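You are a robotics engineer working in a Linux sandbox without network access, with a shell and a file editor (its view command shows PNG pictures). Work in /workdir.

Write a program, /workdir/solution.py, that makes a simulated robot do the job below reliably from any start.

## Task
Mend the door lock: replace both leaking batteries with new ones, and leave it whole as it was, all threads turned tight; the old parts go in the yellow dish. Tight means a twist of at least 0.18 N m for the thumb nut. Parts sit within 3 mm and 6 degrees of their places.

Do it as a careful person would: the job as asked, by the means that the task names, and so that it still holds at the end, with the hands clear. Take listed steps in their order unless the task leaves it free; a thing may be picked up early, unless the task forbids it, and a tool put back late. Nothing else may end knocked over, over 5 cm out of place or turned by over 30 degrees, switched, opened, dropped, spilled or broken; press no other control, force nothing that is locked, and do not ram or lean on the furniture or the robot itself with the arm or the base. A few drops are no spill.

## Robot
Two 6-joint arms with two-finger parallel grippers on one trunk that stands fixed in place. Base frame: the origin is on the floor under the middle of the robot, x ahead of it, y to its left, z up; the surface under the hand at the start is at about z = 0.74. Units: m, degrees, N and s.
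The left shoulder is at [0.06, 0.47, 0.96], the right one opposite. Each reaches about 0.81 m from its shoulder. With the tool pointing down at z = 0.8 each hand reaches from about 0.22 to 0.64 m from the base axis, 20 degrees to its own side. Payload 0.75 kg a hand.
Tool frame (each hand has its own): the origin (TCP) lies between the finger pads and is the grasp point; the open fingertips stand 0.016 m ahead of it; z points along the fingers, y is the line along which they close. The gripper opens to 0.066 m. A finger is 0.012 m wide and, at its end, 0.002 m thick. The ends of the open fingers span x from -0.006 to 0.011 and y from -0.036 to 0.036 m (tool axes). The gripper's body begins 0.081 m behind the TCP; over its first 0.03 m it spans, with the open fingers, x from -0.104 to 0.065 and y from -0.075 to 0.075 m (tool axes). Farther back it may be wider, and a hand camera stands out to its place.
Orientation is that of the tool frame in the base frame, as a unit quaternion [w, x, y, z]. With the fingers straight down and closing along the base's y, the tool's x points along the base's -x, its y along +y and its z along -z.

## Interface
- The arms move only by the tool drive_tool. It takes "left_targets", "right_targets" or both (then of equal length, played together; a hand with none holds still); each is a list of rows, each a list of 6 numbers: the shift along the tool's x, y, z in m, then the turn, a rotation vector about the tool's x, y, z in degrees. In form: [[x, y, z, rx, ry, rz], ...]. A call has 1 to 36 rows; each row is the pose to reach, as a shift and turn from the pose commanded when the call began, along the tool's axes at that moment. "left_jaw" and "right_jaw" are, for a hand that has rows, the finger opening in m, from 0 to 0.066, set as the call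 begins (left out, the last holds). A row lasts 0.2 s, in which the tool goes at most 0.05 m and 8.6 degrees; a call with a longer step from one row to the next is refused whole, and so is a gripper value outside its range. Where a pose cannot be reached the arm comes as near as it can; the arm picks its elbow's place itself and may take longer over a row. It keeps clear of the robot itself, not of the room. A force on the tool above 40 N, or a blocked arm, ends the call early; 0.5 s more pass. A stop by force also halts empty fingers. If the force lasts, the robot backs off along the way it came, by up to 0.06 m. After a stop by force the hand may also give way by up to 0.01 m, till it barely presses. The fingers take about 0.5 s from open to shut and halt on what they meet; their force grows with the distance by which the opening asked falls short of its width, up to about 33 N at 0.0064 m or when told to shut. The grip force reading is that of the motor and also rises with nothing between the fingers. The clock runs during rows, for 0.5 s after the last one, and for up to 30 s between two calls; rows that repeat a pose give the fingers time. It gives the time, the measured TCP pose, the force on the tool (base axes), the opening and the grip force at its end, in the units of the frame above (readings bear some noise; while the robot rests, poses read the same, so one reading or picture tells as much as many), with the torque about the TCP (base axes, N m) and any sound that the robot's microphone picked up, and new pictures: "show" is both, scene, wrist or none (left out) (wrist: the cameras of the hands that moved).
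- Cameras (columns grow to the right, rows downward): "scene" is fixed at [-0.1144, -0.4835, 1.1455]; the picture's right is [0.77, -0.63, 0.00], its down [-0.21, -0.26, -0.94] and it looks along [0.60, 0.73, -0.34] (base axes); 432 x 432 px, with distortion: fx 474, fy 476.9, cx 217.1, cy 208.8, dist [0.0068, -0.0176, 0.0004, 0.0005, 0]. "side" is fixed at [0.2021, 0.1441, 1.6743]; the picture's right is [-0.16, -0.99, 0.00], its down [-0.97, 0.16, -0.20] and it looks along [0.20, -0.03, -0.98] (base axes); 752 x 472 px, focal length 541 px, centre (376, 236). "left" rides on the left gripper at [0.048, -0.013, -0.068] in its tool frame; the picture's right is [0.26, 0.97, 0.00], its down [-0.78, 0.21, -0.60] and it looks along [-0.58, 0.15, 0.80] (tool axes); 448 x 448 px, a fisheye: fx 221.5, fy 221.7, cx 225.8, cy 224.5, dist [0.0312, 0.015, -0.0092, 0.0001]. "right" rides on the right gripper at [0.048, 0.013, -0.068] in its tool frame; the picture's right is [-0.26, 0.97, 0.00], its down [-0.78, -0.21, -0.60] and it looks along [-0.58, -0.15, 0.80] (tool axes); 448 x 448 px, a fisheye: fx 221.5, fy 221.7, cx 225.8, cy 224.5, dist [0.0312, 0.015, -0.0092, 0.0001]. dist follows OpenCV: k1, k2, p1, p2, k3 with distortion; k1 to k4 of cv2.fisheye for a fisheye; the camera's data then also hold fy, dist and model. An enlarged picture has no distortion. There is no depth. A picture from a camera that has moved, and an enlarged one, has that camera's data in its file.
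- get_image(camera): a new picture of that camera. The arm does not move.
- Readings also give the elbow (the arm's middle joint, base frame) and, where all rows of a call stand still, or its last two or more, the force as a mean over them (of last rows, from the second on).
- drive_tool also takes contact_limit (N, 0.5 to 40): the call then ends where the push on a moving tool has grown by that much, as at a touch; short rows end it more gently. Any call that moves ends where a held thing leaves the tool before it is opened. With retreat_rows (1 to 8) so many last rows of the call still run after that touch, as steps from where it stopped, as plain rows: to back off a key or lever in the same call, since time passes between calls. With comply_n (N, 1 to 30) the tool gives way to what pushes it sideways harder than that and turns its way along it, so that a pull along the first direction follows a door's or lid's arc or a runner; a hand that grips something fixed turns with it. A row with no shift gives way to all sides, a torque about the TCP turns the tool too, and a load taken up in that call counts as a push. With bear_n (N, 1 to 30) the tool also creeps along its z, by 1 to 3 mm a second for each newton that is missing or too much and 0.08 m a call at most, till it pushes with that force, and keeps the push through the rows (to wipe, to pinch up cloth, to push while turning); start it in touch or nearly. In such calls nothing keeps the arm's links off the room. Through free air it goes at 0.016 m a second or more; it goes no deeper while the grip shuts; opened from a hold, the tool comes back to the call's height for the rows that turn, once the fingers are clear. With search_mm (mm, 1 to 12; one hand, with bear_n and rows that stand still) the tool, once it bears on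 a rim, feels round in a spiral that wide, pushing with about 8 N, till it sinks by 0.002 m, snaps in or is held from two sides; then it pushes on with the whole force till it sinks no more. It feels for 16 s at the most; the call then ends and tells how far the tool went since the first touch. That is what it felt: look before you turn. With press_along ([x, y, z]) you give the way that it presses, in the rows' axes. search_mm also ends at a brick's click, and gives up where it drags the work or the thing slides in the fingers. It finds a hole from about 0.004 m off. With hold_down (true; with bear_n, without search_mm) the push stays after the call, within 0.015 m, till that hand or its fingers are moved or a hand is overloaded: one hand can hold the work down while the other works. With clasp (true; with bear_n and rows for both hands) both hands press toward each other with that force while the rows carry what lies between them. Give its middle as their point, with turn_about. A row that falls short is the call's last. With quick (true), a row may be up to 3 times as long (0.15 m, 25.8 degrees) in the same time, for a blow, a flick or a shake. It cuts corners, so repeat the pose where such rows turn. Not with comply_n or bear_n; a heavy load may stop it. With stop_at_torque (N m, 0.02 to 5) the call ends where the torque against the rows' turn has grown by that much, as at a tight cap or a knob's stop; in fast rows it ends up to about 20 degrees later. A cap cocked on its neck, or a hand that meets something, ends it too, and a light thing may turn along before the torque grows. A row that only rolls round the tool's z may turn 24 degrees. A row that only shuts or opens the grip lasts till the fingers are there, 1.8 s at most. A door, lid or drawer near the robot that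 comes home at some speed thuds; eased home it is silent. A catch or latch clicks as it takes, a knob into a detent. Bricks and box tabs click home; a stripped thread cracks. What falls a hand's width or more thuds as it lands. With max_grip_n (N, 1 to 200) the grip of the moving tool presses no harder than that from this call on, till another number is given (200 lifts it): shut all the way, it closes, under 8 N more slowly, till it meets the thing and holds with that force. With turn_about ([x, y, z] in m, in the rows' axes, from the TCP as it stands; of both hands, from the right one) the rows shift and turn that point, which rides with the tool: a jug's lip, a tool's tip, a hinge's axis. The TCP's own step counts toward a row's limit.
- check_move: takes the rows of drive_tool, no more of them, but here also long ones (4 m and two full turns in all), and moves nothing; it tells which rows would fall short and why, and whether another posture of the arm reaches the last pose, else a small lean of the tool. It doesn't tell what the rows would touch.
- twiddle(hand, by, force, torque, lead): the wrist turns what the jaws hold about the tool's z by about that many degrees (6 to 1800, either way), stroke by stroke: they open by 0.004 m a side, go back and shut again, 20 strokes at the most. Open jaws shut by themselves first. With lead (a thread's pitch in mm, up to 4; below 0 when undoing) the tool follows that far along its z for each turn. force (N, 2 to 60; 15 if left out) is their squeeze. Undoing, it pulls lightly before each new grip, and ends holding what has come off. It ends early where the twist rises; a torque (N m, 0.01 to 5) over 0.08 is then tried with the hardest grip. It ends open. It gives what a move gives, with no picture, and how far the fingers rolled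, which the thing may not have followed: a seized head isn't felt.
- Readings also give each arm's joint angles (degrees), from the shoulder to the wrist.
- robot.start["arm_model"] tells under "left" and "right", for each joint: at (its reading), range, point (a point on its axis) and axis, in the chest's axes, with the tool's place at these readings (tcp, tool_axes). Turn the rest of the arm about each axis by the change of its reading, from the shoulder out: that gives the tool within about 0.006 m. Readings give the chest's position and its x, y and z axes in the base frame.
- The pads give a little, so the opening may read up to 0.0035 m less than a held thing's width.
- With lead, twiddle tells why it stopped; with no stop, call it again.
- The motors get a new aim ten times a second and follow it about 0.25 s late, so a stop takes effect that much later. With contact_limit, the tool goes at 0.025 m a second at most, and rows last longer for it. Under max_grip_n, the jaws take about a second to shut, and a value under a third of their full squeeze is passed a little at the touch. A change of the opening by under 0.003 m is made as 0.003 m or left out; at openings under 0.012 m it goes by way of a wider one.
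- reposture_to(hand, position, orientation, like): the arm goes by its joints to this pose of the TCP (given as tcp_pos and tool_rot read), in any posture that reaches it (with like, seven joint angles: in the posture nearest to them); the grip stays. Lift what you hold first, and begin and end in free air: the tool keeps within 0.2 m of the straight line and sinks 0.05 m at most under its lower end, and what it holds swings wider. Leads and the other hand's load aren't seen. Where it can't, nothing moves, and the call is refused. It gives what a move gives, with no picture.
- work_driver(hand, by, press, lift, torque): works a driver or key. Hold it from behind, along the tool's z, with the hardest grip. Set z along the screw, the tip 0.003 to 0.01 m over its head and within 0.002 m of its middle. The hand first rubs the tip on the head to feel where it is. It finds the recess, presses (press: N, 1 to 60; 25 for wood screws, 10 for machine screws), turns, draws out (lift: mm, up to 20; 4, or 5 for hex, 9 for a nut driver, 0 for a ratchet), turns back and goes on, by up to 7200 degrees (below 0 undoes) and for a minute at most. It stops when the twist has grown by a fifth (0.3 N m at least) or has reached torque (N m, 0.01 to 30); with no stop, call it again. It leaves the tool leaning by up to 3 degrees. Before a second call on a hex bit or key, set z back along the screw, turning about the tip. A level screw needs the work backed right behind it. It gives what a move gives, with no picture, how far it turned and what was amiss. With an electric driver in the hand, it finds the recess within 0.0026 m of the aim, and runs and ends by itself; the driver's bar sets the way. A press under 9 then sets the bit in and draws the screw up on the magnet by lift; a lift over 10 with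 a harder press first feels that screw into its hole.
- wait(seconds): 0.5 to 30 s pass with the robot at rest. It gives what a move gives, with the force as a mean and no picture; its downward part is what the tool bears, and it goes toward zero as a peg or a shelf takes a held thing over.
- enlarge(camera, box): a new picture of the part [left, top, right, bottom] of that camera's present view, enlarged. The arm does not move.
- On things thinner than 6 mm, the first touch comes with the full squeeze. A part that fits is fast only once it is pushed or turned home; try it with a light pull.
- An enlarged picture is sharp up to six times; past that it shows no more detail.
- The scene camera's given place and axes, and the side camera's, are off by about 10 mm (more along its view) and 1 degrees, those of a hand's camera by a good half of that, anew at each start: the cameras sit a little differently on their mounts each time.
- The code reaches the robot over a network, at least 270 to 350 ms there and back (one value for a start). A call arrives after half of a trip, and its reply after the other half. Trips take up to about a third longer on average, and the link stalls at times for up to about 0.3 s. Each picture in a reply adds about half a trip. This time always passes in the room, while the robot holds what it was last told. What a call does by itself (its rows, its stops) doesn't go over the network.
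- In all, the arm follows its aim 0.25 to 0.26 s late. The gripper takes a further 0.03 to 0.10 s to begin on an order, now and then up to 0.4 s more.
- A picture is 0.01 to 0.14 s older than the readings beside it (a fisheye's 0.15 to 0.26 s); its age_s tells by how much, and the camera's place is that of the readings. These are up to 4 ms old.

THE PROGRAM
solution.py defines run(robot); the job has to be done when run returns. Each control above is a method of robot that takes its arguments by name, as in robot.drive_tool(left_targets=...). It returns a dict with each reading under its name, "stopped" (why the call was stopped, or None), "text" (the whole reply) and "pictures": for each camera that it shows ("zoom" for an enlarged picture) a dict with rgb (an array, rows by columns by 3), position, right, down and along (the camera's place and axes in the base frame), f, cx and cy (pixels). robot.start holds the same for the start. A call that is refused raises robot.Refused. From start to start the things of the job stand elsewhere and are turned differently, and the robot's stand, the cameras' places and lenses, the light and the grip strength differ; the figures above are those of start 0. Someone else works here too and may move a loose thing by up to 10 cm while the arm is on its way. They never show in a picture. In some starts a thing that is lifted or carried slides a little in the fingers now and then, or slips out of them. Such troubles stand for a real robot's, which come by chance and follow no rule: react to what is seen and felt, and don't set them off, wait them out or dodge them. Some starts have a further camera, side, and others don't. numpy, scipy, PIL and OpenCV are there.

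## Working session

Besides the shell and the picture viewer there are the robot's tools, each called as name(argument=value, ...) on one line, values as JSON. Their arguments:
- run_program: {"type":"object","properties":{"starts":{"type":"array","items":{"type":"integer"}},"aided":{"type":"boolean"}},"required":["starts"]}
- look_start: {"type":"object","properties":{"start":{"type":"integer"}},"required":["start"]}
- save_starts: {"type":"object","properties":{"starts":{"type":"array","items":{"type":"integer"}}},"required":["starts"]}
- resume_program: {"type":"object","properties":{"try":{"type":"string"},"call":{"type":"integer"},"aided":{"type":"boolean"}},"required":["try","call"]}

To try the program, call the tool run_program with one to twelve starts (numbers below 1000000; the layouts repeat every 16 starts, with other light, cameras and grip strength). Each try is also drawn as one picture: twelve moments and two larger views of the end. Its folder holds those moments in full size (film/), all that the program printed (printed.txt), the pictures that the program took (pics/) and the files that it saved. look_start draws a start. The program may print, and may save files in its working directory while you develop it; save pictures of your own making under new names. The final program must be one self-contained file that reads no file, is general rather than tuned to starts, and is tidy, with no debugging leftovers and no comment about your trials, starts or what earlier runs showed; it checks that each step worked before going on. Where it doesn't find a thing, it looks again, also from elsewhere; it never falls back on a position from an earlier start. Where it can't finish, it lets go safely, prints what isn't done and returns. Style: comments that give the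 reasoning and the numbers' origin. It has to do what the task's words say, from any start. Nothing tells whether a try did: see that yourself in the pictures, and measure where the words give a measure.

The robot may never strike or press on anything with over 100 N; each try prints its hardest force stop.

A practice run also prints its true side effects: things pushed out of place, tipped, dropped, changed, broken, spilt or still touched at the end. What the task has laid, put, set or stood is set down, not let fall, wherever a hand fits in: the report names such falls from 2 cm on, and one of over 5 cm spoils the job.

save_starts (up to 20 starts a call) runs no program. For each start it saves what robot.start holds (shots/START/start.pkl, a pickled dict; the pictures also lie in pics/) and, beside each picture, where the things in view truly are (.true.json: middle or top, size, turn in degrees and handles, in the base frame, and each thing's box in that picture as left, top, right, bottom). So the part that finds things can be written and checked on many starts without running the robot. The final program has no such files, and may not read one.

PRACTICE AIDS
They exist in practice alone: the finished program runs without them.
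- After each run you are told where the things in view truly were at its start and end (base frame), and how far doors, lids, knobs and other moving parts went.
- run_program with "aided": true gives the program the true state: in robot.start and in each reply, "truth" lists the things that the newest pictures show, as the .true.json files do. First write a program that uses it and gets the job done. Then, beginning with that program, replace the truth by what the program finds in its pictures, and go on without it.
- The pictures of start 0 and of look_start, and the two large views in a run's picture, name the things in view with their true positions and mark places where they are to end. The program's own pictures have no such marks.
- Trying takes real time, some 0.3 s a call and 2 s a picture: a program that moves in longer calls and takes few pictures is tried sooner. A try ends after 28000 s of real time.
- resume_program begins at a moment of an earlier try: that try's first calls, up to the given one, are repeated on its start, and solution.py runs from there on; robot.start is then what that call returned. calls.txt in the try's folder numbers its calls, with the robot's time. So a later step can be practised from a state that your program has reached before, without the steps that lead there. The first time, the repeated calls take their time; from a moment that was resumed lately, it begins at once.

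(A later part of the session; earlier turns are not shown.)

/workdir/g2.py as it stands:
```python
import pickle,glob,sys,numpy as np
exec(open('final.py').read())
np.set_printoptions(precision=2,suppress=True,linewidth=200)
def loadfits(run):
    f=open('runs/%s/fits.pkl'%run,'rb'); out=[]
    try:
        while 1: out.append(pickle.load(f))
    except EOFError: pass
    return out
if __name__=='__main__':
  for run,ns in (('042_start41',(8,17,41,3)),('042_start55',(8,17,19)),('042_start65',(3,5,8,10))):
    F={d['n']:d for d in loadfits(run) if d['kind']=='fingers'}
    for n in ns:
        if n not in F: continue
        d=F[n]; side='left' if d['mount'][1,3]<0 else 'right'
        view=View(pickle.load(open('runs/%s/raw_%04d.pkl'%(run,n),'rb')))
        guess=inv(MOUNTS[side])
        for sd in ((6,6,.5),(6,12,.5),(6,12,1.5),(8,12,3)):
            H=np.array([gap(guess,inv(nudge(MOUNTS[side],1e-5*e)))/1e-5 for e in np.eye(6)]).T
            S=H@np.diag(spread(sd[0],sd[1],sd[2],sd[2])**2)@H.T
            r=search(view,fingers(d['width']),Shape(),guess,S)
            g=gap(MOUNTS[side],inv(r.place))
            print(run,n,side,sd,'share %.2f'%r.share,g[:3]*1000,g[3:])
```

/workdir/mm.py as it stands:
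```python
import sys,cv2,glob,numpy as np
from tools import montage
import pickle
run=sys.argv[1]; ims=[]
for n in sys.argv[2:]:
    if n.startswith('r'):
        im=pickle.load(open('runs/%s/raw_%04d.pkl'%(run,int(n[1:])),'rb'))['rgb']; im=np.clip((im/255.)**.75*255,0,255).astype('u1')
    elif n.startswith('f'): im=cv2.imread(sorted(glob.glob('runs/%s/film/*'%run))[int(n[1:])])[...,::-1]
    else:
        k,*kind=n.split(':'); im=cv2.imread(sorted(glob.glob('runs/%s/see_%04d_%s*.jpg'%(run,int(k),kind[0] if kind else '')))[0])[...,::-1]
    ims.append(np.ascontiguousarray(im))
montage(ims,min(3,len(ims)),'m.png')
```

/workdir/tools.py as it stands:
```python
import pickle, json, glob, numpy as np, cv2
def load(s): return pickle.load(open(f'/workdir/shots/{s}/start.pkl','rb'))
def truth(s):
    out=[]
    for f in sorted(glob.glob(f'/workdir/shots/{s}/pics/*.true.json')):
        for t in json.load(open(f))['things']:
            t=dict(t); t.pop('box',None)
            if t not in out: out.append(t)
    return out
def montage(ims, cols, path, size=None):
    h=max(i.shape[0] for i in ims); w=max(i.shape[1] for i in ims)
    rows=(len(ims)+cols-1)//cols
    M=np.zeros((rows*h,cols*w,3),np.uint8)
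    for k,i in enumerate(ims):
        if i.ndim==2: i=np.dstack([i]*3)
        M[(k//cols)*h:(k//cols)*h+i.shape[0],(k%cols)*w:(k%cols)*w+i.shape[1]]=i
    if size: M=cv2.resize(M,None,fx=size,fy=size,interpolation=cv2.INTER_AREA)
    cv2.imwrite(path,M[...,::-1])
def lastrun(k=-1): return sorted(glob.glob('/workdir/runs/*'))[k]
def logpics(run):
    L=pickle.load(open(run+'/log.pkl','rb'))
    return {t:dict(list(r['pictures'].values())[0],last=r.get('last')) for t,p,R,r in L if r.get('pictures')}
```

```bash
cd /workdir; sed -n 301,600p fin/f_job.py; cat fin/hooks2.py
```

```text
            self.unclip(part)
        if not self.comes_free(part):
            self.go(arm, start, 0.003)
            self.seat(part, height)
            raise Setback("the %s has not come off" % part.kind.name)
        self.go(arm, shift(z=0.05 if part is self.cover else 0.04) @ start, 0.005)

    def pick(self, thing, detour):
        """Get the thing into a hand, wherever it is. Tells whether it is seen there."""
        if thing.holder is self.lock:
            self.take_off(thing)
        elif not isinstance(thing.holder, Arm):
            grip = self.fetch(thing, detour)
            self.shut_on(thing, grip)
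            self.hold(thing, grip)
            if not self.lifts(grip.arm):
                self.lose(thing)
                raise Setback("the %s is caught on something" % thing.kind.name)
            self.go(grip.arm, shift(z=0.012) @ grip.arm.tool)
        self.stow(self.other(thing.holder))
        return self.see_load(thing.holder)

    def park(self, arm, taker):
        """Set the load down on a free spot near by, in the tray if there is room, and within the taker's reach."""
        thing = self.load(arm)
        points = block((0.16, 0.36, 0), (0.39, 0.1, 0), 0.0125)
        points[:, 2] = [self.floor(point) for point in points]
        points = points[points[:, 2] < DISH_Z]
        costs = 10 * norm((points - thing.centre)[:, :2], axis=1) + 3 * (points[:, 2] < TRAY_Z)
        costs += 60 * (taker.distance(points) - 0.55).clip(0)
        for cell in self.new:  # a hand that leans to take a fresh cell needs 15 cm round it
            if cell.known and cell.holder is None:
                costs += 25 * (0.15 - norm((points - cell.centre)[:, :2], axis=1)).clip(0)
        if thing.kind in CELLS:
            spot = self.choose_spot(arm, points, costs, range(0, 360, 30), (0, 10), 0.012, taker)
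        else:
            # Where both arms reach is kept free for passing cells over, and long parts lie square to the tray.
            costs += 15 * (0.72 - self.other(arm).distance(points)).clip(0)
            yaws = list(heading(self.tray.place[:2, 0]) + np.arange(0, 360, 90))
            yaws += [heading(thing.world[:2, 0])] * (thing.kind is NUT)
            spot = self.choose_spot(arm, points, costs, yaws, (0,), 0.012)
        if spot is None:
            raise Trouble("there is no room to put down the " + thing.kind.name)
        self.set_down(arm, spot)

    def lay_aside(self, part):
        if part.holder or self.over_lock(part.centre):
            self.pick(part, self.prefer_worker)
            self.park(part.holder, self.worker)

    def in_dish(self, cell):
        return cell.holder is None and self.dish.covers(cell.centre)

    def throw_out(self, cell):
        """Lay a leaking cell in the dish. An arm that reaches it only at a stretch would drag the dish, so it puts
        the cell down for the other one; each such round makes it less choosy."""
        for limit in (4, 10, 16, np.inf):
            if self.in_dish(cell):
                break
            self.pick(cell, lambda arm, held: 3 * (arm is not self.nearest_arm(self.dish)))
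            arm = cell.holder
            points = apply(self.dish.place, block((0.04, 0.024, 0), (0, 0, -8.5 * MM), 0.008))  # on its floor
            costs = 10 * norm(points - self.dish.centre, axis=1)
            yaws = heading(self.dish.place[:2, 0]) + np.arange(0, 360, 15)
            spot = self.choose_spot(arm, points, costs, yaws, range(0, 26, 5), 0.006, limit=limit)
            if spot:
                self.set_down(arm, spot, self.dish)
            else:
                self.park(arm, self.other(arm))
        if not self.in_dish(cell):
            raise Trouble("the leaking cell cannot be brought into the dish")
        self.put(cell, inv(self.dish.place) @ cell.place, spread(2, 0.5, 1, 5), self.dish)  # it moves with the dish

    # Putting on ------------------------------------------------------------------------------------------------------

    def seat_pose(self, part, height):
        """The tool's pose at which the part in its fingers is this high over its seat."""
        return self.lock.place @ shift(z=height) @ self.seats[part] @ inv(part.place)

    def sits_well(self, part, arm, held):
        """Whether a part that is held so can be put on. A nut has to be on the tool's axis to be turned. The fingers
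        round a cell have to go between the clips, which leave them 4 mm at either side."""
        if arm is not self.worker:
            return False
        if part.kind is NUT:
            return angle(held[:3, 2], -Z) < 4 and abs(held[0, 3]) < 2 * MM
        held = level(held, -Z)
        pad = apply(inv(held), [PAD, 0, TIP - part.kind.bite])
        central = part.kind is not FRESH or abs(pad[0]) < 2 * MM and abs(held[1, 0]) < 0.3
        return central and angle(held[:3, 2], -Z) < 11 and arm.reaches(self.lock.place @ self.seats[part] @ inv(held))

    def check_seat_in_hand(self, part):
        if not (self.see_load(part.holder) and self.sits_well(part, part.holder, part.place)):
            raise Setback("the %s has slid in the fingers" % part.kind.name)

    def line_up(self, part):
        """Bring the part to 4 mm over its entry. Part and lock are measured by the same camera from nearly the same
        posture, so that the arm's errors cancel."""
        arm, way = part.holder, WAYS[part.kind.name]
        if part.kind is NUT:
            # A nut may go on at any angle: with the wrist at 60 degrees, 220 are left to start the thread.
            upright = arm.joints_for(shift(*(self.lock.place @ self.seats[part])[:3, 3]) @ DOWN)
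            if upright is None:
                raise Trouble("the stud is out of reach")
            turn = inv(arm.tool_at(np.r_[upright[:5], 60])) @ self.seat_pose(part, 0)
            part.place = part.place @ spin(-heading(turn[:2, 0]))
        aside = shift(*way.aside * np.sign(arm.mount[:2, 3])) if way.aside else np.eye(4)
        self.travel(arm, self.seat_pose(part, way.clear + 0.013) @ aside)
        self.check_seat_in_hand(part)
        self.look_at_lock(arm)
        arm.settle(self.seat_pose(part, way.clear + 0.012), 1.5 * MM)
        arm.settle(self.seat_pose(part, way.entry + 4 * MM), 0.8 * MM)
        self.check_seat_in_hand(part)
        if not way.aside:
            self.look_at_lock(arm)
        arm.settle(self.seat_pose(part, way.entry + 4 * MM), 0.5 * MM)

    def push_home(self, part):
        """Go down by 8 mm at a time, which is 20 N if the part is stuck. Where it stalls, the push grows and a part
        that goes over the studs is wiggled. A cell is home when its clips snap or it is down to its seat."""
        arm, way = part.holder, WAYS[part.kind.name]
        stalls, snapped = 0, False
        while stalls < 3:
            before = self.height(part)
            depth = max(before - 8 * MM, way.rest - way.press) - stalls * 2 * MM
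            arm.move(self.seat_pose(part, depth), 0.002, free=False)
            stalled = before - self.height(part) < 2 * MM
            if stalled and part.kind is not FRESH and self.height(part) > way.rest + way.slack:
                arm.wiggle((3 + stalls) * MM)
            self.check(arm)
            sideways, height = self.off_seat(part, part.world)
            astray = sideways > 3.5 * MM  # more than a hole's radius: it has slid down beside the stud
            home = height < way.rest + way.slack and not astray
            snapped = snapped or part.kind is FRESH and "snap" in arm.reply["text"]
            if astray or home and (snapped or part.kind is not FRESH):
                break
            stalls += stalled
        if not (home or snapped):
            raise Setback("the %s did not go in" % part.kind.name)
        self.seat(part, way.rest)
        if part.kind is NUT:
            self.started = part
            self.turn(arm, -STROKE, rate=12)  # with the push still on, so that the thread catches
        arm.follow([arm.q])  # takes the push off

    def put_on(self, part):
        """A part that the other arm has fetched, or that sits badly in the fingers, is put down and taken anew."""
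        def detour(arm, held):
            return 2.5 * (not self.sits_well(part, arm, held)) + (arm is not self.worker)

        for _ in range(4):
            if self.pick(part, detour) and self.sits_well(part, part.holder, part.place):
                self.line_up(part)
                self.push_home(part)
                return
            self.park(part.holder, self.worker)
        raise Trouble("the %s cannot be taken square" % part.kind.name)

    def tighten(self, nut):
        """Run the nut down: six strokes do it, and twice as many are allowed. While it is still high it is pressed on
        its thread, and for the last two strokes the wrist slows, as a stop takes effect 0.25 s late."""
        arm = self.worker
        for _ in range(12):
            self.regrip(nut, Grip(arm), STROKE)
            height = self.height(nut)
            if height > THREAD - 1.5 * MM:
                arm.move(shift(z=-3 * MM) @ arm.tool, free=False)
            free = self.turn(arm, -STROKE, rate=22 if height > 2 * RISE else 6, stop_at_torque=SNUG)
            arm.follow([arm.q])
            if free:
                nut.place = shift(z=-np.clip(height, 0, RISE)) @ nut.place
            elif self.comes_tight(nut):
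                return
        self.started = None
        raise Setback("the thumb nut does not come tight")

    def comes_tight(self, nut):
        """Turn a snug nut tight and measure the twist at rest. On the tool's axis the nut is near the pads' edge and
        would roll off it, so it is taken 2.5 mm nearer their middle. The twist rises by 0.011 N m a degree: slow rows
        keep the overshoot small, and each further step adds 0.03 N m."""
        arm, twists = self.worker, []
        self.regrip(nut, Grip(arm), STROKE, 2.5 * MM)
        stopped = not self.turn(arm, STROKE - 60, rate=3, stop_at_torque=TIGHT)
        for _ in range(6):
            self.turn(arm, arm.aim[5] - 2.5, rate=1)
            twists.append(-arm.settled_twist())
            if stopped and twists[-1] > TIGHT:
                return True
        return np.mean(twists[2:]) > STEADY

    def install(self, part):
        """Put a part on, let go, and check in a picture that it sits within the task's 3 mm and 6 degrees."""
        arm = self.worker
        if part is self.started and part.holder is self.lock:
            self.fetch(part, lambda other, held: 0 if other is arm else np.inf)
        else:
            self.put_on(part)
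        if part.kind is NUT:
            self.tighten(part)
        self.withdraw(arm)
        self.seat(part)
        arm.jaws(OPEN)
        found, off = self.probe(self.look_at_lock(arm), part, spread(0.5, 2, 2, 1))
        if found.share < 0.55 or off[2] > 2.5 * MM or norm(off[3:5]) > 5:
            self.started = None
            self.missing.append(part)
            raise Setback("the %s does not sit in its place" % part.kind.name)

    # The whole -------------------------------------------------------------------------------------------------------

    def count(self, host, cells, step):
        """See both cells in the lock or the dish at once, as twins look alike and someone else is about. One that is
        not there is searched for, and on the next attempt its step is done again."""
        for cell in cells:
            if cell.holder is not host:
                self.persist(partial(step, cell))
        shot = self.outlook(*(self.outlooks_over(host) + OUTLOOKS)[0], host.extent(0.015))
        self.see(shot, host)
        unseen = [cell for cell in cells if not self.track(shot, cell, 0.3 * DRIFTS)]
        for cell in unseen:
            self.find(cell)
        if any(cell.holder is not host for cell in cells):
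            raise Setback("a %s is not where it was put" % cells[0].kind.name)

    def steps(self):
        """The job in its order, each step with the words for it."""
        def each(words, step, parts):
            return [(words % part.kind.name, partial(step, part)) for part in parts]

        return [("find the things on the bench", self.survey),
                *each("take off a %s", self.lay_aside, self.nuts),
                *each("take off the %s", self.lay_aside, (self.cover, self.strap)),
                *each("put a %s in the dish", self.throw_out, self.old),
                *each("put in a %s", self.install, self.new),
                ("count the fresh cells in the lock", partial(self.count, self.lock, self.new, self.install)),
                *each("put on the %s", self.install, (self.strap, self.cover)),
                *each("put on and tighten a %s", self.install, self.nuts),
                ("count the leaking cells in the dish", partial(self.count, self.dish, self.old, self.throw_out))]

    def recover(self):
        """Get the hands up from among the things, the tallest of which ends at z = 0.81, and find what is missing."""
        for arm in self.arms:
            if arm.tool[2, 3] < 0.85:
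                if self.load(arm):
                    self.go(arm, shift(z=0.03) @ arm.tool)
                else:
                    self.withdraw(arm)
        while self.missing:
            self.find(self.missing[0])
            self.missing.pop(0)

    def persist(self, step):
        for attempt in range(8):
            try:
                if attempt or self.missing:
                    self.recover()
                return step()
            except Setback as setback:
                print("Trying again, as %s." % setback)
        raise Trouble("one step has failed eight times")

    def leave(self, arm):
        """Free the hand and stow it. A load is parked or, failing that, lowered until it touches, and let go there."""
        faults = Trouble, self.robot.Refused
        with suppress(*faults):
            if self.load(arm):
                self.go(arm, shift(z=0.03) @ arm.tool)
                self.park(arm, arm)
        with suppress(*faults):
            if self.load(arm):
                arm.move(shift(z=TRAY_Z + TIP - arm.tool[2, 3]) @ arm.tool, 0.005, contact_limit=12)
                self.load(arm).place = None
            if arm.tool[2, 3] < 0.85:
                self.withdraw(arm)
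        with suppress(*faults):
            self.stow(arm)


def run(robot):
    job = Job(robot)
    steps = job.steps()
    try:
        while steps:
            job.persist(steps[0][1])
            steps.pop(0)
        print("Both cells are changed, the old ones lie in the dish, and the lock is closed with its nuts tight.")
    except (Trouble, robot.Refused, np.linalg.LinAlgError) as reason:
        print("Stopped, as %s. Not done: %s." % (reason, "; ".join(words for words, _ in steps)))
    finally:
        for arm in job.arms:
            job.leave(arm)


# ---- development hooks ----
import pickle, os, sys, time, copyreg
np.set_printoptions(precision=2, suppress=True, linewidth=200)
OUT = open('log.txt', 'w'); FITS=open('fits.pkl','wb')
def log(*a): print(*a, file=OUT, flush=True)
_print=print
def print(*a, **k):
    _print(*a, **k)
    if not k: _print('PRINT', *a, file=OUT, flush=True)
class Spy:
    def __init__(s, robot, n=0):
        s.robot = robot; s.start = robot.start; s.Refused = robot.Refused; s.n = n; s.truth = robot.start.get('truth')
    def __getattr__(s, name):
        def call(**kw):
            s.n += 1
            r = getattr(s.robot, name)(**kw)
            if r.get('truth'): s.truth = r['truth']
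            extra = [l for l in r['text'].split('\n') if l and not l.startswith(('left', 'right', 'chest', 'time_s','stops so far','stopped in')) and name != 'enlarge']
            if name in('enlarge','get_image'): extra=[l for l in r['text'].split('\n') if 'heard' in l]; pickle.dump(list(r['pictures'].values())[0],open('raw_%04d.pkl'%s.n,'wb'))
            if extra or r.get('stopped'): log('   #%d %s:' % (s.n, name), r.get('stopped'), extra)
            return r
        return call
class _P(pickle.Pickler):
    def persistent_id(s,o):
        if isinstance(o,Spy): return ('spy',)
        if isinstance(o,type) and globals().get(o.__name__) is o and o.__module__==__name__: return ('name',o.__name__)
        if type(o).__name__=='Kind':
            if o.name=='fingers': return ('name','NUT')
            for k in ('LOCK','NUT','COVER','STRAP','FRESH','LEAKING','DISH','TRAY','REST','TUB','LEAFLET'):
                if globals()[k] is o: return ('name',k)
    def reducer_override(s,o):
        if type(o).__module__==__name__ and hasattr(o,'__dict__') and not isinstance(o,type): return (copyreg._reconstructor,(type(o),object,None),o.__dict__)
        return NotImplemented
def checkpoint(name, spy, obj):
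    with open('ck_%s.pkl' % name, 'wb') as f: _P(f).dump((spy.n, spy.start, obj))
    log('CHECKPOINT', name, 'call', spy.n)
def restore(path, spy):
    class U(pickle.Unpickler):
        def persistent_load(s,p): return spy if p[0]=='spy' else globals()[p[1]]
    spy.n, spy.start, obj = U(open(path,'rb')).load()
    return obj
def report(scene, arm, view, thing, guess, found, S):
    n=scene.robot.n; g=gap(guess,found.place)
    if not found.count: return
    log('   see #%d %s %-10s share %.2f n %d chi %.0f moved %s %s' % (n, arm.side[0], thing.kind.name, found.share, found.count, g@np.linalg.solve(S,g), np.round(g[:3]*1000,1), np.round(g[3:],1)))
    pickle.dump(dict(n=n,kind=thing.kind.name,held=thing.holder is arm,guess=guess,found=found.place,share=found.share,S=S,width=arm.width,mount=arm.mount,camera=arm.camera,
        parts=[(o.kind.name,o.place) for o in scene.things if o.holder is thing],others=[(o.kind.name,o.world) for o in scene.things if o.holder is not thing and o is not thing]),FITS); FITS.flush()
    im=np.clip((view.image/255.)**.75*255,0,255).astype('u1'); shape,b=scene.shapes(arm,thing)
    for u in Sketch(view,shape,found.place,b).pixels: cv2.circle(im,tuple(np.round(u).astype(int)),0,(0,255,0),-1)
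    cv2.putText(im,'%.2f'%found.share,(4,30),0,.5,(255,255,255),1)
    cv2.imwrite('see_%04d_%s.jpg'%(n,thing.kind.name.replace(' ','_')),im[...,::-1],[1,92])
def state(arm, tag, T=None):
    log('%10s' % tag, arm.side[0], '#%d t %.0f' % (arm.robot.n, arm.reply['time_s']), 'p', (arm.tool[:3, 3] * 1000).round(1), '' if T is None else 'err %s rot %s' % (((arm.tool[:3, 3] - T[:3, 3]) * 1000).round(1), rotvec(arm.tool @ inv(T)).round(1)), 'w %.1f' % (arm.width * 1000), 'F', arm.reply[arm.side+'_contact_force'], 'q6 %.0f' % arm.q[5])
def listing(job):
    for t in job.things: log('   thing', t.kind.name, t.centre * 1000, '%.0f' % heading(t.world[:2, 0]), 'tilt %.1f' % angle(t.world[:3, 2], Z))
    for a in job.arms: log('   offsets', a.offsets, 'mount', a.mount[:3,3]*1000)
def after(cls, name):
    def deco(f):
        old=getattr(cls,name)
        def new(*a,**k):
            r=old(*a,**k); f(r,*a,**k); return r
        new.__name__=name
        setattr(cls,name,new)
    return deco
@after(Scene,'match')
def _(r,s,shot,thing): report(s,shot.arm,shot.view,thing,r[0].place@inv(nudge(np.eye(4),r[1])),r[0],r[2])
@after(Scene,'probe')
def _(r,s,shot,thing,doubt): log('      probe',thing.kind.name,'seated' if thing.holder is s.lock else '','%.2f'%r[0].share,(r[1][:3]*1000).round(1),r[1][3:].round(1),'obj %.0f'%(r[1]@r[0].information@r[1]))
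LEARN=open('learn.pkl','wb')
_learn=Arm.learn
def learn(a,miss,way):
    b=a.burden(a.q); pickle.dump(dict(n=a.robot.n,side=a.side,q=a.q,way=way,y=b*(a.band[:,0]+way*a.band[:,1])+miss,miss=miss,b=b,travelled=0,step=getattr(a,'laststep',None)),LEARN); LEARN.flush()
    _learn(a,miss,way)
Arm.learn=learn
_follow=Arm.follow
def follow(a,path,*x,**k):
    p=a.in_rows(a.q,path); a.laststep=np.array([p[-1]-([a.q]+p)[-2],p[-1]-a.q])
    r=_follow(a,path,*x,**k); a.laststep=None
    return r
Arm.follow=follow
@after(Arm,'trim')
def _(r,a,T,w):
    if sys._getframe(2).f_code.co_name!='settle': state(a,'trim',T)
@after(Arm,'settle')
def _(r,a,T,w): state(a,'settle',T)
@after(Arm,'lower')
def _(r,a,T): state(a,'lower %s'%r,T)
@after(Arm,'move')
def _(r,a,T,step=0,**k):
    if k.get('free') is False: state(a,'push',T)
@after(Arm,'wiggle')
def _(r,a,w): state(a,'WIGGLE')
@after(Arm,'roll')
def _(r,a,to,**k):
    if a.width<0.03: state(a,'turn %s'%r)
@after(Arm,'settled_twist')
def _(r,a): log('      settled twist %.2f'%-r)
@after(Hands,'shut_on')
def _(r,s,t,g): state(g.arm,'shut h%.1f'%(1000*s.height(t)) if t.holder is s.lock else 'shut')
@after(Hands,'lifts')
def _(r,s,a): state(a,'lifts %s'%r)
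@after(Job,'find')
def _(r,s,t): log('   FOUND',t.kind.name,t.centre*1000,t.holder and t.holder.kind.name)
_cheapest=cheapest
def cheapest(options,surcharge,limit=np.inf):
    r=_cheapest(options,surcharge,limit)
    log('   cheapest', None if r is None else '%.2f'%(next(c for c,o in options if o is r)+surcharge(r)), [o.side if isinstance(o, Arm) else np.round(o,3).tolist() for o in r or ()])
    return r
_colour_search=colour_search
def colour_search(shots,kind,floor,least):
    r=_colour_search(shots,kind,floor,least)
    if r: log('   spots',kind.name,[(p[:3,3]*1000).round().tolist()+[round(heading(p[:2,0]))] for p in r[:4]])
    return r
_persist=Job.persist
DEPTH=[0]
def persist(job,step):
    if DEPTH[0]: log('REDO'); return _persist(job,step)
    k=job.k=getattr(job,'k',-2)+1
    if k>=0: checkpoint(k,job.robot,job)
    if k==0: listing(job)
    log('STEP',k,job.steps()[k+1][0])
    DEPTH[0]=1
    try: _persist(job,step)
    finally: DEPTH[0]=0
    if k==13: listing(job); log('DONE')
Job.persist=persist
_run=run
def run(robot):
    spy=Spy(robot)
    if FROM:
        job=restore('/workdir/runs/%s/ck_%d.pkl'%FROM,spy); job.k=FROM[1]-1; job.started=getattr(job,'started',None)
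        for words,step in job.steps()[FROM[1]+1:TO+2]: job.persist(step)
        for arm in job.arms: job.leave(arm)
    else: _run(spy)
FROM=None; TO=13
```

```bash
cd /workdir; ls runs | tail -20; grep -n "STEP 7" runs/042_start44/log.txt; grep -n "thing" runs/042_start44/log.txt | head -20; awk '/STEP 6/{f=1} f' runs/042_start44/log.txt | cut -c1-220 | tail -90
```

```text
036_start52
036_start53
036_start54
037_start54
038_start51
039_start0
040_start54
041_start54
042_start41
042_start42
042_start43
042_start44
042_start45
042_start47
042_start54
042_start55
042_start56
042_start62
042_start64
042_start65
305:STEP 7 put in a fresh cell
1:STEP -1 find the things on the bench
46:   thing thumb nut [349.3  194.92 802.75] -76 tilt 0.0
47:   thing thumb nut [325.18 291.96 802.73] -76 tilt 0.0
48:   thing cover [337.26 243.44 778.74] -76 tilt 0.0
49:   thing strap [337.25 243.44 787.24] -76 tilt 0.0
50:   thing leaking cell [332.68 261.88 772.73] 14 tilt 0.0
51:   thing leaking cell [341.84 225.   772.74] 14 tilt 0.0
52:   thing tray [358.97 229.11 745.81] 90 tilt 0.2
53:   thing leaflet [630.01 248.47 740.  ] -93 tilt 0.0
54:   thing lock [337.27 243.44 761.74] -76 tilt 0.0
55:   thing yellow dish [298.63  35.88 758.15] 90 tilt 0.0
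56:   thing cell rest [434.27  41.31 755.68] 90 tilt 0.0
57:   thing fresh cell [430.76  90.67 759.55] -63 tilt 15.2
58:   thing fresh cell [579.95  38.79 748.68] 56 tilt 0.3
59:   thing green tub [ 470.08 -202.75  749.58] 91 tilt 0.1
STEP 6 put in a fresh cell
   cheapest 1.83 ['left', 0, -5, -15]
   see #235 l tray       share 0.67 n 39 chi 0 moved [ 0.2 -0.8 -0.1] [-0.1 -0.   0.1]
   see #235 l cell rest  share 0.94 n 80 chi 6 moved [-2.2 -0.1  0.8] [-0.1  0.2 -0.1]
   see #235 l yellow dish share 0.83 n 110 chi 4 moved [ 0.7  0.7 -1.1] [-0.  -0.2 -0. ]
   see #235 l fresh cell share 0.89 n 74 chi 22 moved [-2.2  1.7  0.5] [0.  1.9 0.9]
   cheapest 1.88 ['left', 0, -5, -15]
   see #237 l fresh cell share 0.85 n 74 chi 3 moved [-0.5  0.5  0.3] [ 0.  -0.6  0.5]
    settle l #240 t 556 p [439.9  94.1 789.3] err [-0.1 -0.5  0.4] rot [-0.4  0.   0.2] w 27.6 F [-8.2, 6.7, -1.9] q6 -30
lower True l #241 t 559 p [434.6  91.5 769.5] err [-1.6  0.5 -0. ] rot [ 0.2  0.3 -0.2] w 27.6 F [-3.7, 3.1, -1.5] q6 -30
      shut l #242 t 561 p [435.1  91.2 769.9]  w 15.5 F [-7.3, 5.8, 0.0] q6 -30
lifts True l #243 t 563 p [436.2  91.5 785.6]  w 15.5 F [11.3, -8.7, -2.4] q6 -30
   see #245 l fresh cell share 0.72 n 34 chi 2 moved [-0.1 -0.1 -0.1] [ 0.  -1.7  0.5]
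      probe fresh cell  0.72 [-0.1 -0.1 -0.1] [ 0.  -1.7  0.5] obj 39
   see #245 l fresh cell share 0.72 n 34 chi 2 moved [-0.1 -0.1 -0.1] [ 0.  -1.7  0.5]
   cheapest 0.34 [[0.427, 0.125, 0.746], 300, 0]
   see #247 l fresh cell share 0.80 n 34 chi 0 moved [ 0.  0. -0.] [0.  0.3 0.2]
      probe fresh cell  0.80 [ 0.  0. -0.] [0.  0.3 0.2] obj 1
lower True l #249 t 575 p [428.1 120.4 764.1] err [-1.1 -0.5  0.7] rot [0.  0.1 0. ] w 15.5 F [14.1, -14.2, 1.8] q6 -12
   see #252 l fresh cell share 0.92 n 74 chi 1 moved [ 0.1 -0.   0.7] [ 0.   0.6 -0.4]
   cheapest 0.04 ['left', 0, 0, 0]
   see #254 l tray       share 0.76 n 42 chi 1 moved [ 0.4  0.5 -0.2] [ 0.1 -0.1  0.1]
   see #254 l cell rest  share 0.99 n 70 chi 1 moved [-0.9  0.2  0. ] [-0.  0. -0.]
   see #254 l yellow dish share 0.78 n 35 chi 0 moved [-0.2  0.1  0.1] [ 0. -0.  0.]
   see #254 l fresh cell share 0.84 n 74 chi 1 moved [ 0.8  0.2 -0.3] [-0.  -0.1  0. ]
   cheapest 0.04 ['left', 0, 0, 0]
   see #256 l fresh cell share 0.85 n 74 chi 3 moved [-0.8  0.4  0.5] [-0.   0.4  0.1]
    settle l #258 t 591 p [428.6 121.5 786.5] err [ 0.7 -0.1  1.5] rot [-0.3 -0.2  0.1] w 27.6 F [-3.5, 2.1, -0.5] q6 -14
lower True l #259 t 594 p [428.2 122.3 763.9] err [ 0.2  0.7 -1.1] rot [0.2 0.1 0. ] w 27.6 F [-7.3, 9.2, -2.4] q6 -14
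      shut l #260 t 595 p [427.9 121.9 764.2]  w 15.5 F [2.1, -1.7, -0.5] q6 -14
lifts True l #261 t 598 p [430.  120.1 781.7]  w 15.5 F [8.3, -8.0, 1.7] q6 -14
   see #263 l fresh cell share 0.84 n 35 chi 3 moved [-0.3 -0.1 -0.1] [0.  1.  0.7]
      probe fresh cell  0.84 [-0.3 -0.1 -0.1] [0.  1.  0.7] obj 125
   see #263 l fresh cell share 0.84 n 35 chi 3 moved [-0.3 -0.1 -0.1] [0.  1.  0.7]
   see #265 l fresh cell share 0.90 n 34 chi 1 moved [-0.1 -0.   0.2] [0.  0.7 0.4]
      probe fresh cell  0.90 [-0.1 -0.   0.2] [0.  0.7 0.4] obj 1
   see #266 l lock       share 0.89 n 504 chi 5 moved [ 0.8 -2.7 -1.2] [-0.3 -0.1 -0.3]
    settle l #268 t 611 p [336.8 262.7 830.4] err [-0.3  0.7  0.2] rot [ 0.3  0.3 -0.1] w 15.5 F [0.6, -0.7, 0.1] q6 54
    settle l #269 t 613 p [336.8 261.8 804.8] err [-0.5 -0.2  0.6] rot [-0.1 -0.   0.1] w 15.5 F [-0.6, 0.0, -0.7] q6 55
   see #270 l fresh cell share 0.91 n 34 chi 1 moved [-0.1 -0.   0.2] [0.  0.6 0.4]
      probe fresh cell  0.91 [-0.1 -0.   0.2] [0.  0.6 0.4] obj 1
   see #271 l lock       share 0.91 n 381 chi 1 moved [-0.  -0.5 -0.3] [-0.1 -0.  -0.1]
    settle l #271 t 613 p [336.9 261.8 805. ] err [-0.1 -0.2  0.7] rot [-0.1 -0.1  0.2] w 15.5 F [-0.6, 0.0, -0.7] q6 55
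      push l #272 t 617 p [336.6 261.9 795.7] err [-0.4 -0.1 -1.3] rot [0.  0.2 0.2] w 15.5 F [0.8, -0.5, 5.4] q6 55
      push l #273 t 619 p [336.7 261.5 787.8] err [-0.4 -0.5  0.2] rot [-0.   0.2  0.2] w 15.5 F [-1.7, -1.3, 8.2] q6 55
   #274 drive_tool: None ['heard: snap']
      push l #274 t 621 p [337.  261.4 783.6] err [-0.1 -0.6  3.8] rot [-0.1  0.2  0.1] w 15.5 F [-2.8, 0.8, 17.3] q6 55
   see #279 l lock       share 0.88 n 470 chi 1 moved [-0.1  0.3  0.1] [-0.1 -0.  -0. ]
   see #279 l fresh cell share 0.89 n 54 chi 1 moved [ 0.2 -0.4  0.7] [-0.   1.  -0.1]
      probe fresh cell seated 0.89 [ 0.2 -0.4  0.7] [-0.   1.  -0.1] obj 29
CHECKPOINT 7 call 279
STEP 7 put in a fresh cell
   cheapest 4.34 ['left', 180, 0, -30]
   see #281 l tray       share 0.57 n 35 chi 3 moved [ 1.2 -3.6 -0.6] [-0.5 -0.   0.2]
   see #281 l tray       share 0.61 n 35 chi 1 moved [ 0.3 -3.9 -0.1] [-0.1 -0.   0.2]
   see #281 l fresh cell share 0.90 n 74 chi 2 moved [-0.  -0.1  0.3] [-0.   2.6 -1.5]
   cheapest 4.25 ['left', 180, 0, -30]
   see #283 l fresh cell share 0.00 n 74 chi 0 moved [-0.   0.1 -0. ] [ 0. -0.  0.]
   see #283 l fresh cell share 0.00 n 74 chi 0 moved [ 0.3 -1.2  0. ] [ 0.  -0.  -0.2]
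   see #283 l fresh cell share 0.00 n 74 chi 0 moved [ 0.2 -1.   0. ] [ 0.  -0.1 -0.4]
PRINT Trying again, as there is no sign of the fresh cell.
   spots fresh cell [[652.0, 46.0, 754.0, -63]]
   spots fresh cell [[642.0, 48.0, 770.0, -63]]
   spots fresh cell [[618.0, 52.0, 804.0, -63]]
   spots fresh cell [[650.0, 46.0, 754.0, -63], [338.0, 277.0, 754.0, 13]]
   spots fresh cell [[632.0, 48.0, 770.0, -63], [336.0, 265.0, 770.0, 13]]
   spots fresh cell [[334.0, 239.0, 804.0, 13], [596.0, 48.0, 804.0, -63]]
   spots fresh cell [[336.0, 261.0, 754.0, 13]]
   spots fresh cell [[336.0, 261.0, 770.0, 13]]
   spots fresh cell [[336.0, 261.0, 804.0, 13]]
   spots fresh cell [[650.0, 48.0, 754.0, -63]]
   spots fresh cell [[638.0, 52.0, 770.0, -63]]
   spots fresh cell [[614.0, 64.0, 804.0, -63]]
   spots fresh cell [[648.0, 42.0, 754.0, -63]]
   spots fresh cell [[636.0, 36.0, 770.0, -63]]
   spots fresh cell [[614.0, 22.0, 804.0, -63]]
PRINT Stopped, as the fresh cell is nowhere to be seen. Not done: put in a fresh cell; count the fresh cells in the lock; put on the strap; put on the cover; put on and tighten a thumb nut; put on and tighten a thumb nut
```

```bash
cd /workdir; cat g5.py; cat g4.py | head -60
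```

```text
from g2 import *
from scipy.optimize import least_squares
from scipy.sparse import lil_matrix
rows=pickle.load(open('mounts.pkl','rb'))
# params: front x, back x, back taper x, back taper y, outer dx, outer dy, outer taper x, y, width offset, width scale, back z, outer z
P0=np.array([8.13,-1.75,-0.139,0,0.23,1.28,0.211,0.406,0,0,0,0])
def lines(p,width,s):
    y=s*(width*1000*(1+p[9]/100)+p[8])/2
    front=np.array([p[0],y,16]); back=np.array([p[1],y,16+p[10]]); outer=front+[p[4],s*p[5],p[11]]
    return [(front,back),(back,back+16*np.array([p[2],s*p[3],-1])),(outer,outer+22*np.array([p[6],s*p[7],-1]))]
obs=[]; keys={}
for run,side,w,s0,share,g,last,n in rows:
    if share<0.85 or abs(g[3:]).max()>5: continue
    view=View(pickle.load(open('runs/%s/raw_%04d.pkl'%(run,n),'rb')))
    width=[d for d in loadfits(run) if d['n']==n][0]['width']
    T=inv(nudge(MOUNTS[side],g)); k=keys.setdefault((run[-2:],side),len(keys))
    for s in (-1,1):
        for li,(a,b) in enumerate(lines(P0,width,s)):
            inward=[s*Y,X+s*Y,-X-s*Y][li]
            sh=Shape().line(a*MM,b*MM,inward,-LIGHT,step=1*MM)
            sk=Sketch(view,sh,T,Shape())
            if len(sk.pixels)<3: continue
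            off,mer=edge_candidates(view,sk,2)
            good=(mer[:,0]>0.7)&(abs(off[:,0])<2.5)
            if good.sum()<4: continue
            pts=(sk.pixels+off[:,:1]*sk.normals)[good]
            obs.append((k,side,width,s,li,pts,sk.normals[good].mean(0),view.focal,view.centre,g))
print(len(obs),len(keys))
init=np.zeros((len(keys),7))
for o in obs:
    if o[2]<0.03 or not init[o[0]].any(): init[o[0],:6]=o[9]*[1e3,1e3,1e3,0,0,0]
SD=np.array([3.3,3.3,7.2,.4,.4,.4,.5])
def res(x,free,parts=False):
    p=P0.copy(); p[free]=x[:len(free)]; M=x[len(free):].reshape(-1,7); out=[]; cache={}
    for k,side,width,s,li,pts,nrm,f,c,g in obs:
        if k not in cache: cache[k]=inv(nudge(MOUNTS[side],M[k,:6]*[MM,MM,MM,1,1,1]))
        ab=apply(cache[k],np.array(lines(p,width,s)[li])*MM); u=ab[:,:2]/ab[:,2:]*f+c
        n=unit(u[1]-u[0])[::-1]*[1,-1]; n*=np.sign(n@nrm)
        d=(pts-u[0])@n-M[k,6]
        t=np.linspace(-1,1,len(d)); co=np.polyfit(t,d,1)
        out.append([co[1]/0.2,co[0]/0.35])
    if parts: return np.array(out)
    return np.r_[np.ravel(out),(M/SD).ravel()]
for free in ([],[2,6,7],[0,1,2,4,5,6,7],[0,1,2,3,4,5,6,7],[0,1,2,3,4,5,6,7,8],[0,1,2,3,4,5,6,7,8,9]):
    nf=len(free); x0=np.r_[P0[free],init.ravel()]
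    sp=lil_matrix((2*len(obs)+init.size,len(x0)),dtype=int)
    for i,o in enumerate(obs): sp[2*i:2*i+2,:nf]=1; sp[2*i:2*i+2,nf+7*o[0]:nf+7*o[0]+7]=1
    for i in range(init.size): sp[2*len(obs)+i,nf+i]=1
    r=least_squares(res,x0,jac_sparsity=sp,args=(free,),loss='soft_l1',x_scale='jac',max_nfev=40)
    p=P0.copy(); p[free]=r.x[:nf]; M=r.x[nf:].reshape(-1,7)
    print('free',free,'cost %.0f'%r.cost,np.round(p,3).tolist())
    for side in ('left','right'):
        i=[v for k,v in keys.items() if k[1]==side]; print('   ',side,M[i].mean(0),M[i].std(0))
    R=res(r.x,free,True)*[0.2,0.35]
    for w in (0,1):
        print('    w',w,[np.round(R[[i for i,o in enumerate(obs) if (o[2]>0.03)==w and o[4]==li and o[3]*(1 if o[1]=='left' else -1)==s]].mean(0),2).tolist() for s in (-1,1) for li in range(3)])
from g2 import *
rows=[]
for run in sorted(glob.glob('runs/036_start*')+glob.glob('runs/042_start*')+glob.glob('runs/033_start*')):
    run=run[5:]
    A=loadfits(run); F=[d for d in A if d['kind']=='fingers']; seen=set()
    for d in F:
        side='left' if d['mount'][1,3]<0 else 'right'
        cam=pickle.load(open('runs/%s/raw_%04d.pkl'%(run,d['n']),'rb'))
        side='left' if cam['cx']<225 else 'right'
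        key=(side,round(d['width'],2))
        if key in seen: continue
        seen.add(key)
        view=View(cam); best=None; rng=np.random.default_rng(0); T0=d['found']; c=shift(PAD,0,TIP)
        for k in range(12):
            T=T0@c@pose(rot(rng.normal(size=3)*2*(k>0)))@inv(c)
            r=fit(view,fingers(d['width']),Shape(),T,np.diag(spread(5,5,5,5)**2),T)
            if best is None or r.share>best.share: best=r
        g=gap(MOUNTS[side],inv(best.place))
        last=[e['mount'] for e in A if norm(e['mount'][:3,3]-inv(best.place)[:3,3])<0.008 and e['kind']!='fingers']
        rows.append((run,side,key[1],d['share'],best.share,g,gap(MOUNTS[side],last[-1]) if last else np.full(6,np.nan),d['n']))
pickle.dump(rows,open('mounts.pkl','wb'))
for side in ('left','right'):
    for w in (0.05,0.02):
        R=[r for r in rows if r[1]==side and r[2]==w and r[4]>0.85]
        G=np.array([r[5] for r in R])*[1e3,1e3,1e3,1,1,1]; K=np.array([r[6] for r in R])*[1e3,1e3,1e3,1,1,1]
        print(side,w,len(R),'share %.2f -> %.2f'%(np.mean([r[3] for r in R]),np.mean([r[4] for r in R])),'mean',G.mean(0),'sd',G.std(0),'\n    minus final: mean',np.nanmean(G-K,0),'sd',np.nanstd(G-K,0),' final mean',np.nanmean(K,0),'sd',np.nanstd(K,0))
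```

```bash
cd /workdir; ls runs/042_start44/raw_02[89]* ; python3 mm.py 042_start44 r281 r283 r286 r288 r290 f-1 2>&1 | tail -3; ls runs/042_start44/film | head -20
```

```text
runs/042_start44/raw_0281.pkl
runs/042_start44/raw_0283.pkl
runs/042_start44/raw_0287.pkl
runs/042_start44/raw_0289.pkl
runs/042_start44/raw_0291.pkl
runs/042_start44/raw_0293.pkl
runs/042_start44/raw_0296.pkl
runs/042_start44/raw_0298.pkl
    im=pickle.load(open('runs/%s/raw_%04d.pkl'%(run,int(n[1:])),'rb'))['rgb']; im=np.clip((im/255.)**.75*255,0,255).astype('u1')
                   ~~~~^^^^^^^^^^^^^^^^^^^^^^^^^^^^^^^^^^^^^^^^^^^^^^
FileNotFoundError: [Errno 2] No such file or directory: 'runs/042_start44/raw_0286.pkl'
00_0s.png
01_25s.png
02_72s.png
03_98s.png
04_123s.png
05_157s.png
06_223s.png
07_280s.png
08_348s.png
09_436s.png
10_606s.png
11_699s.png
```

```bash
cd /workdir; python3 mm.py 042_start44 r281 r283 r287 r289 r296 f-1 2>&1 | tail -3
```

```text
(no output)
```

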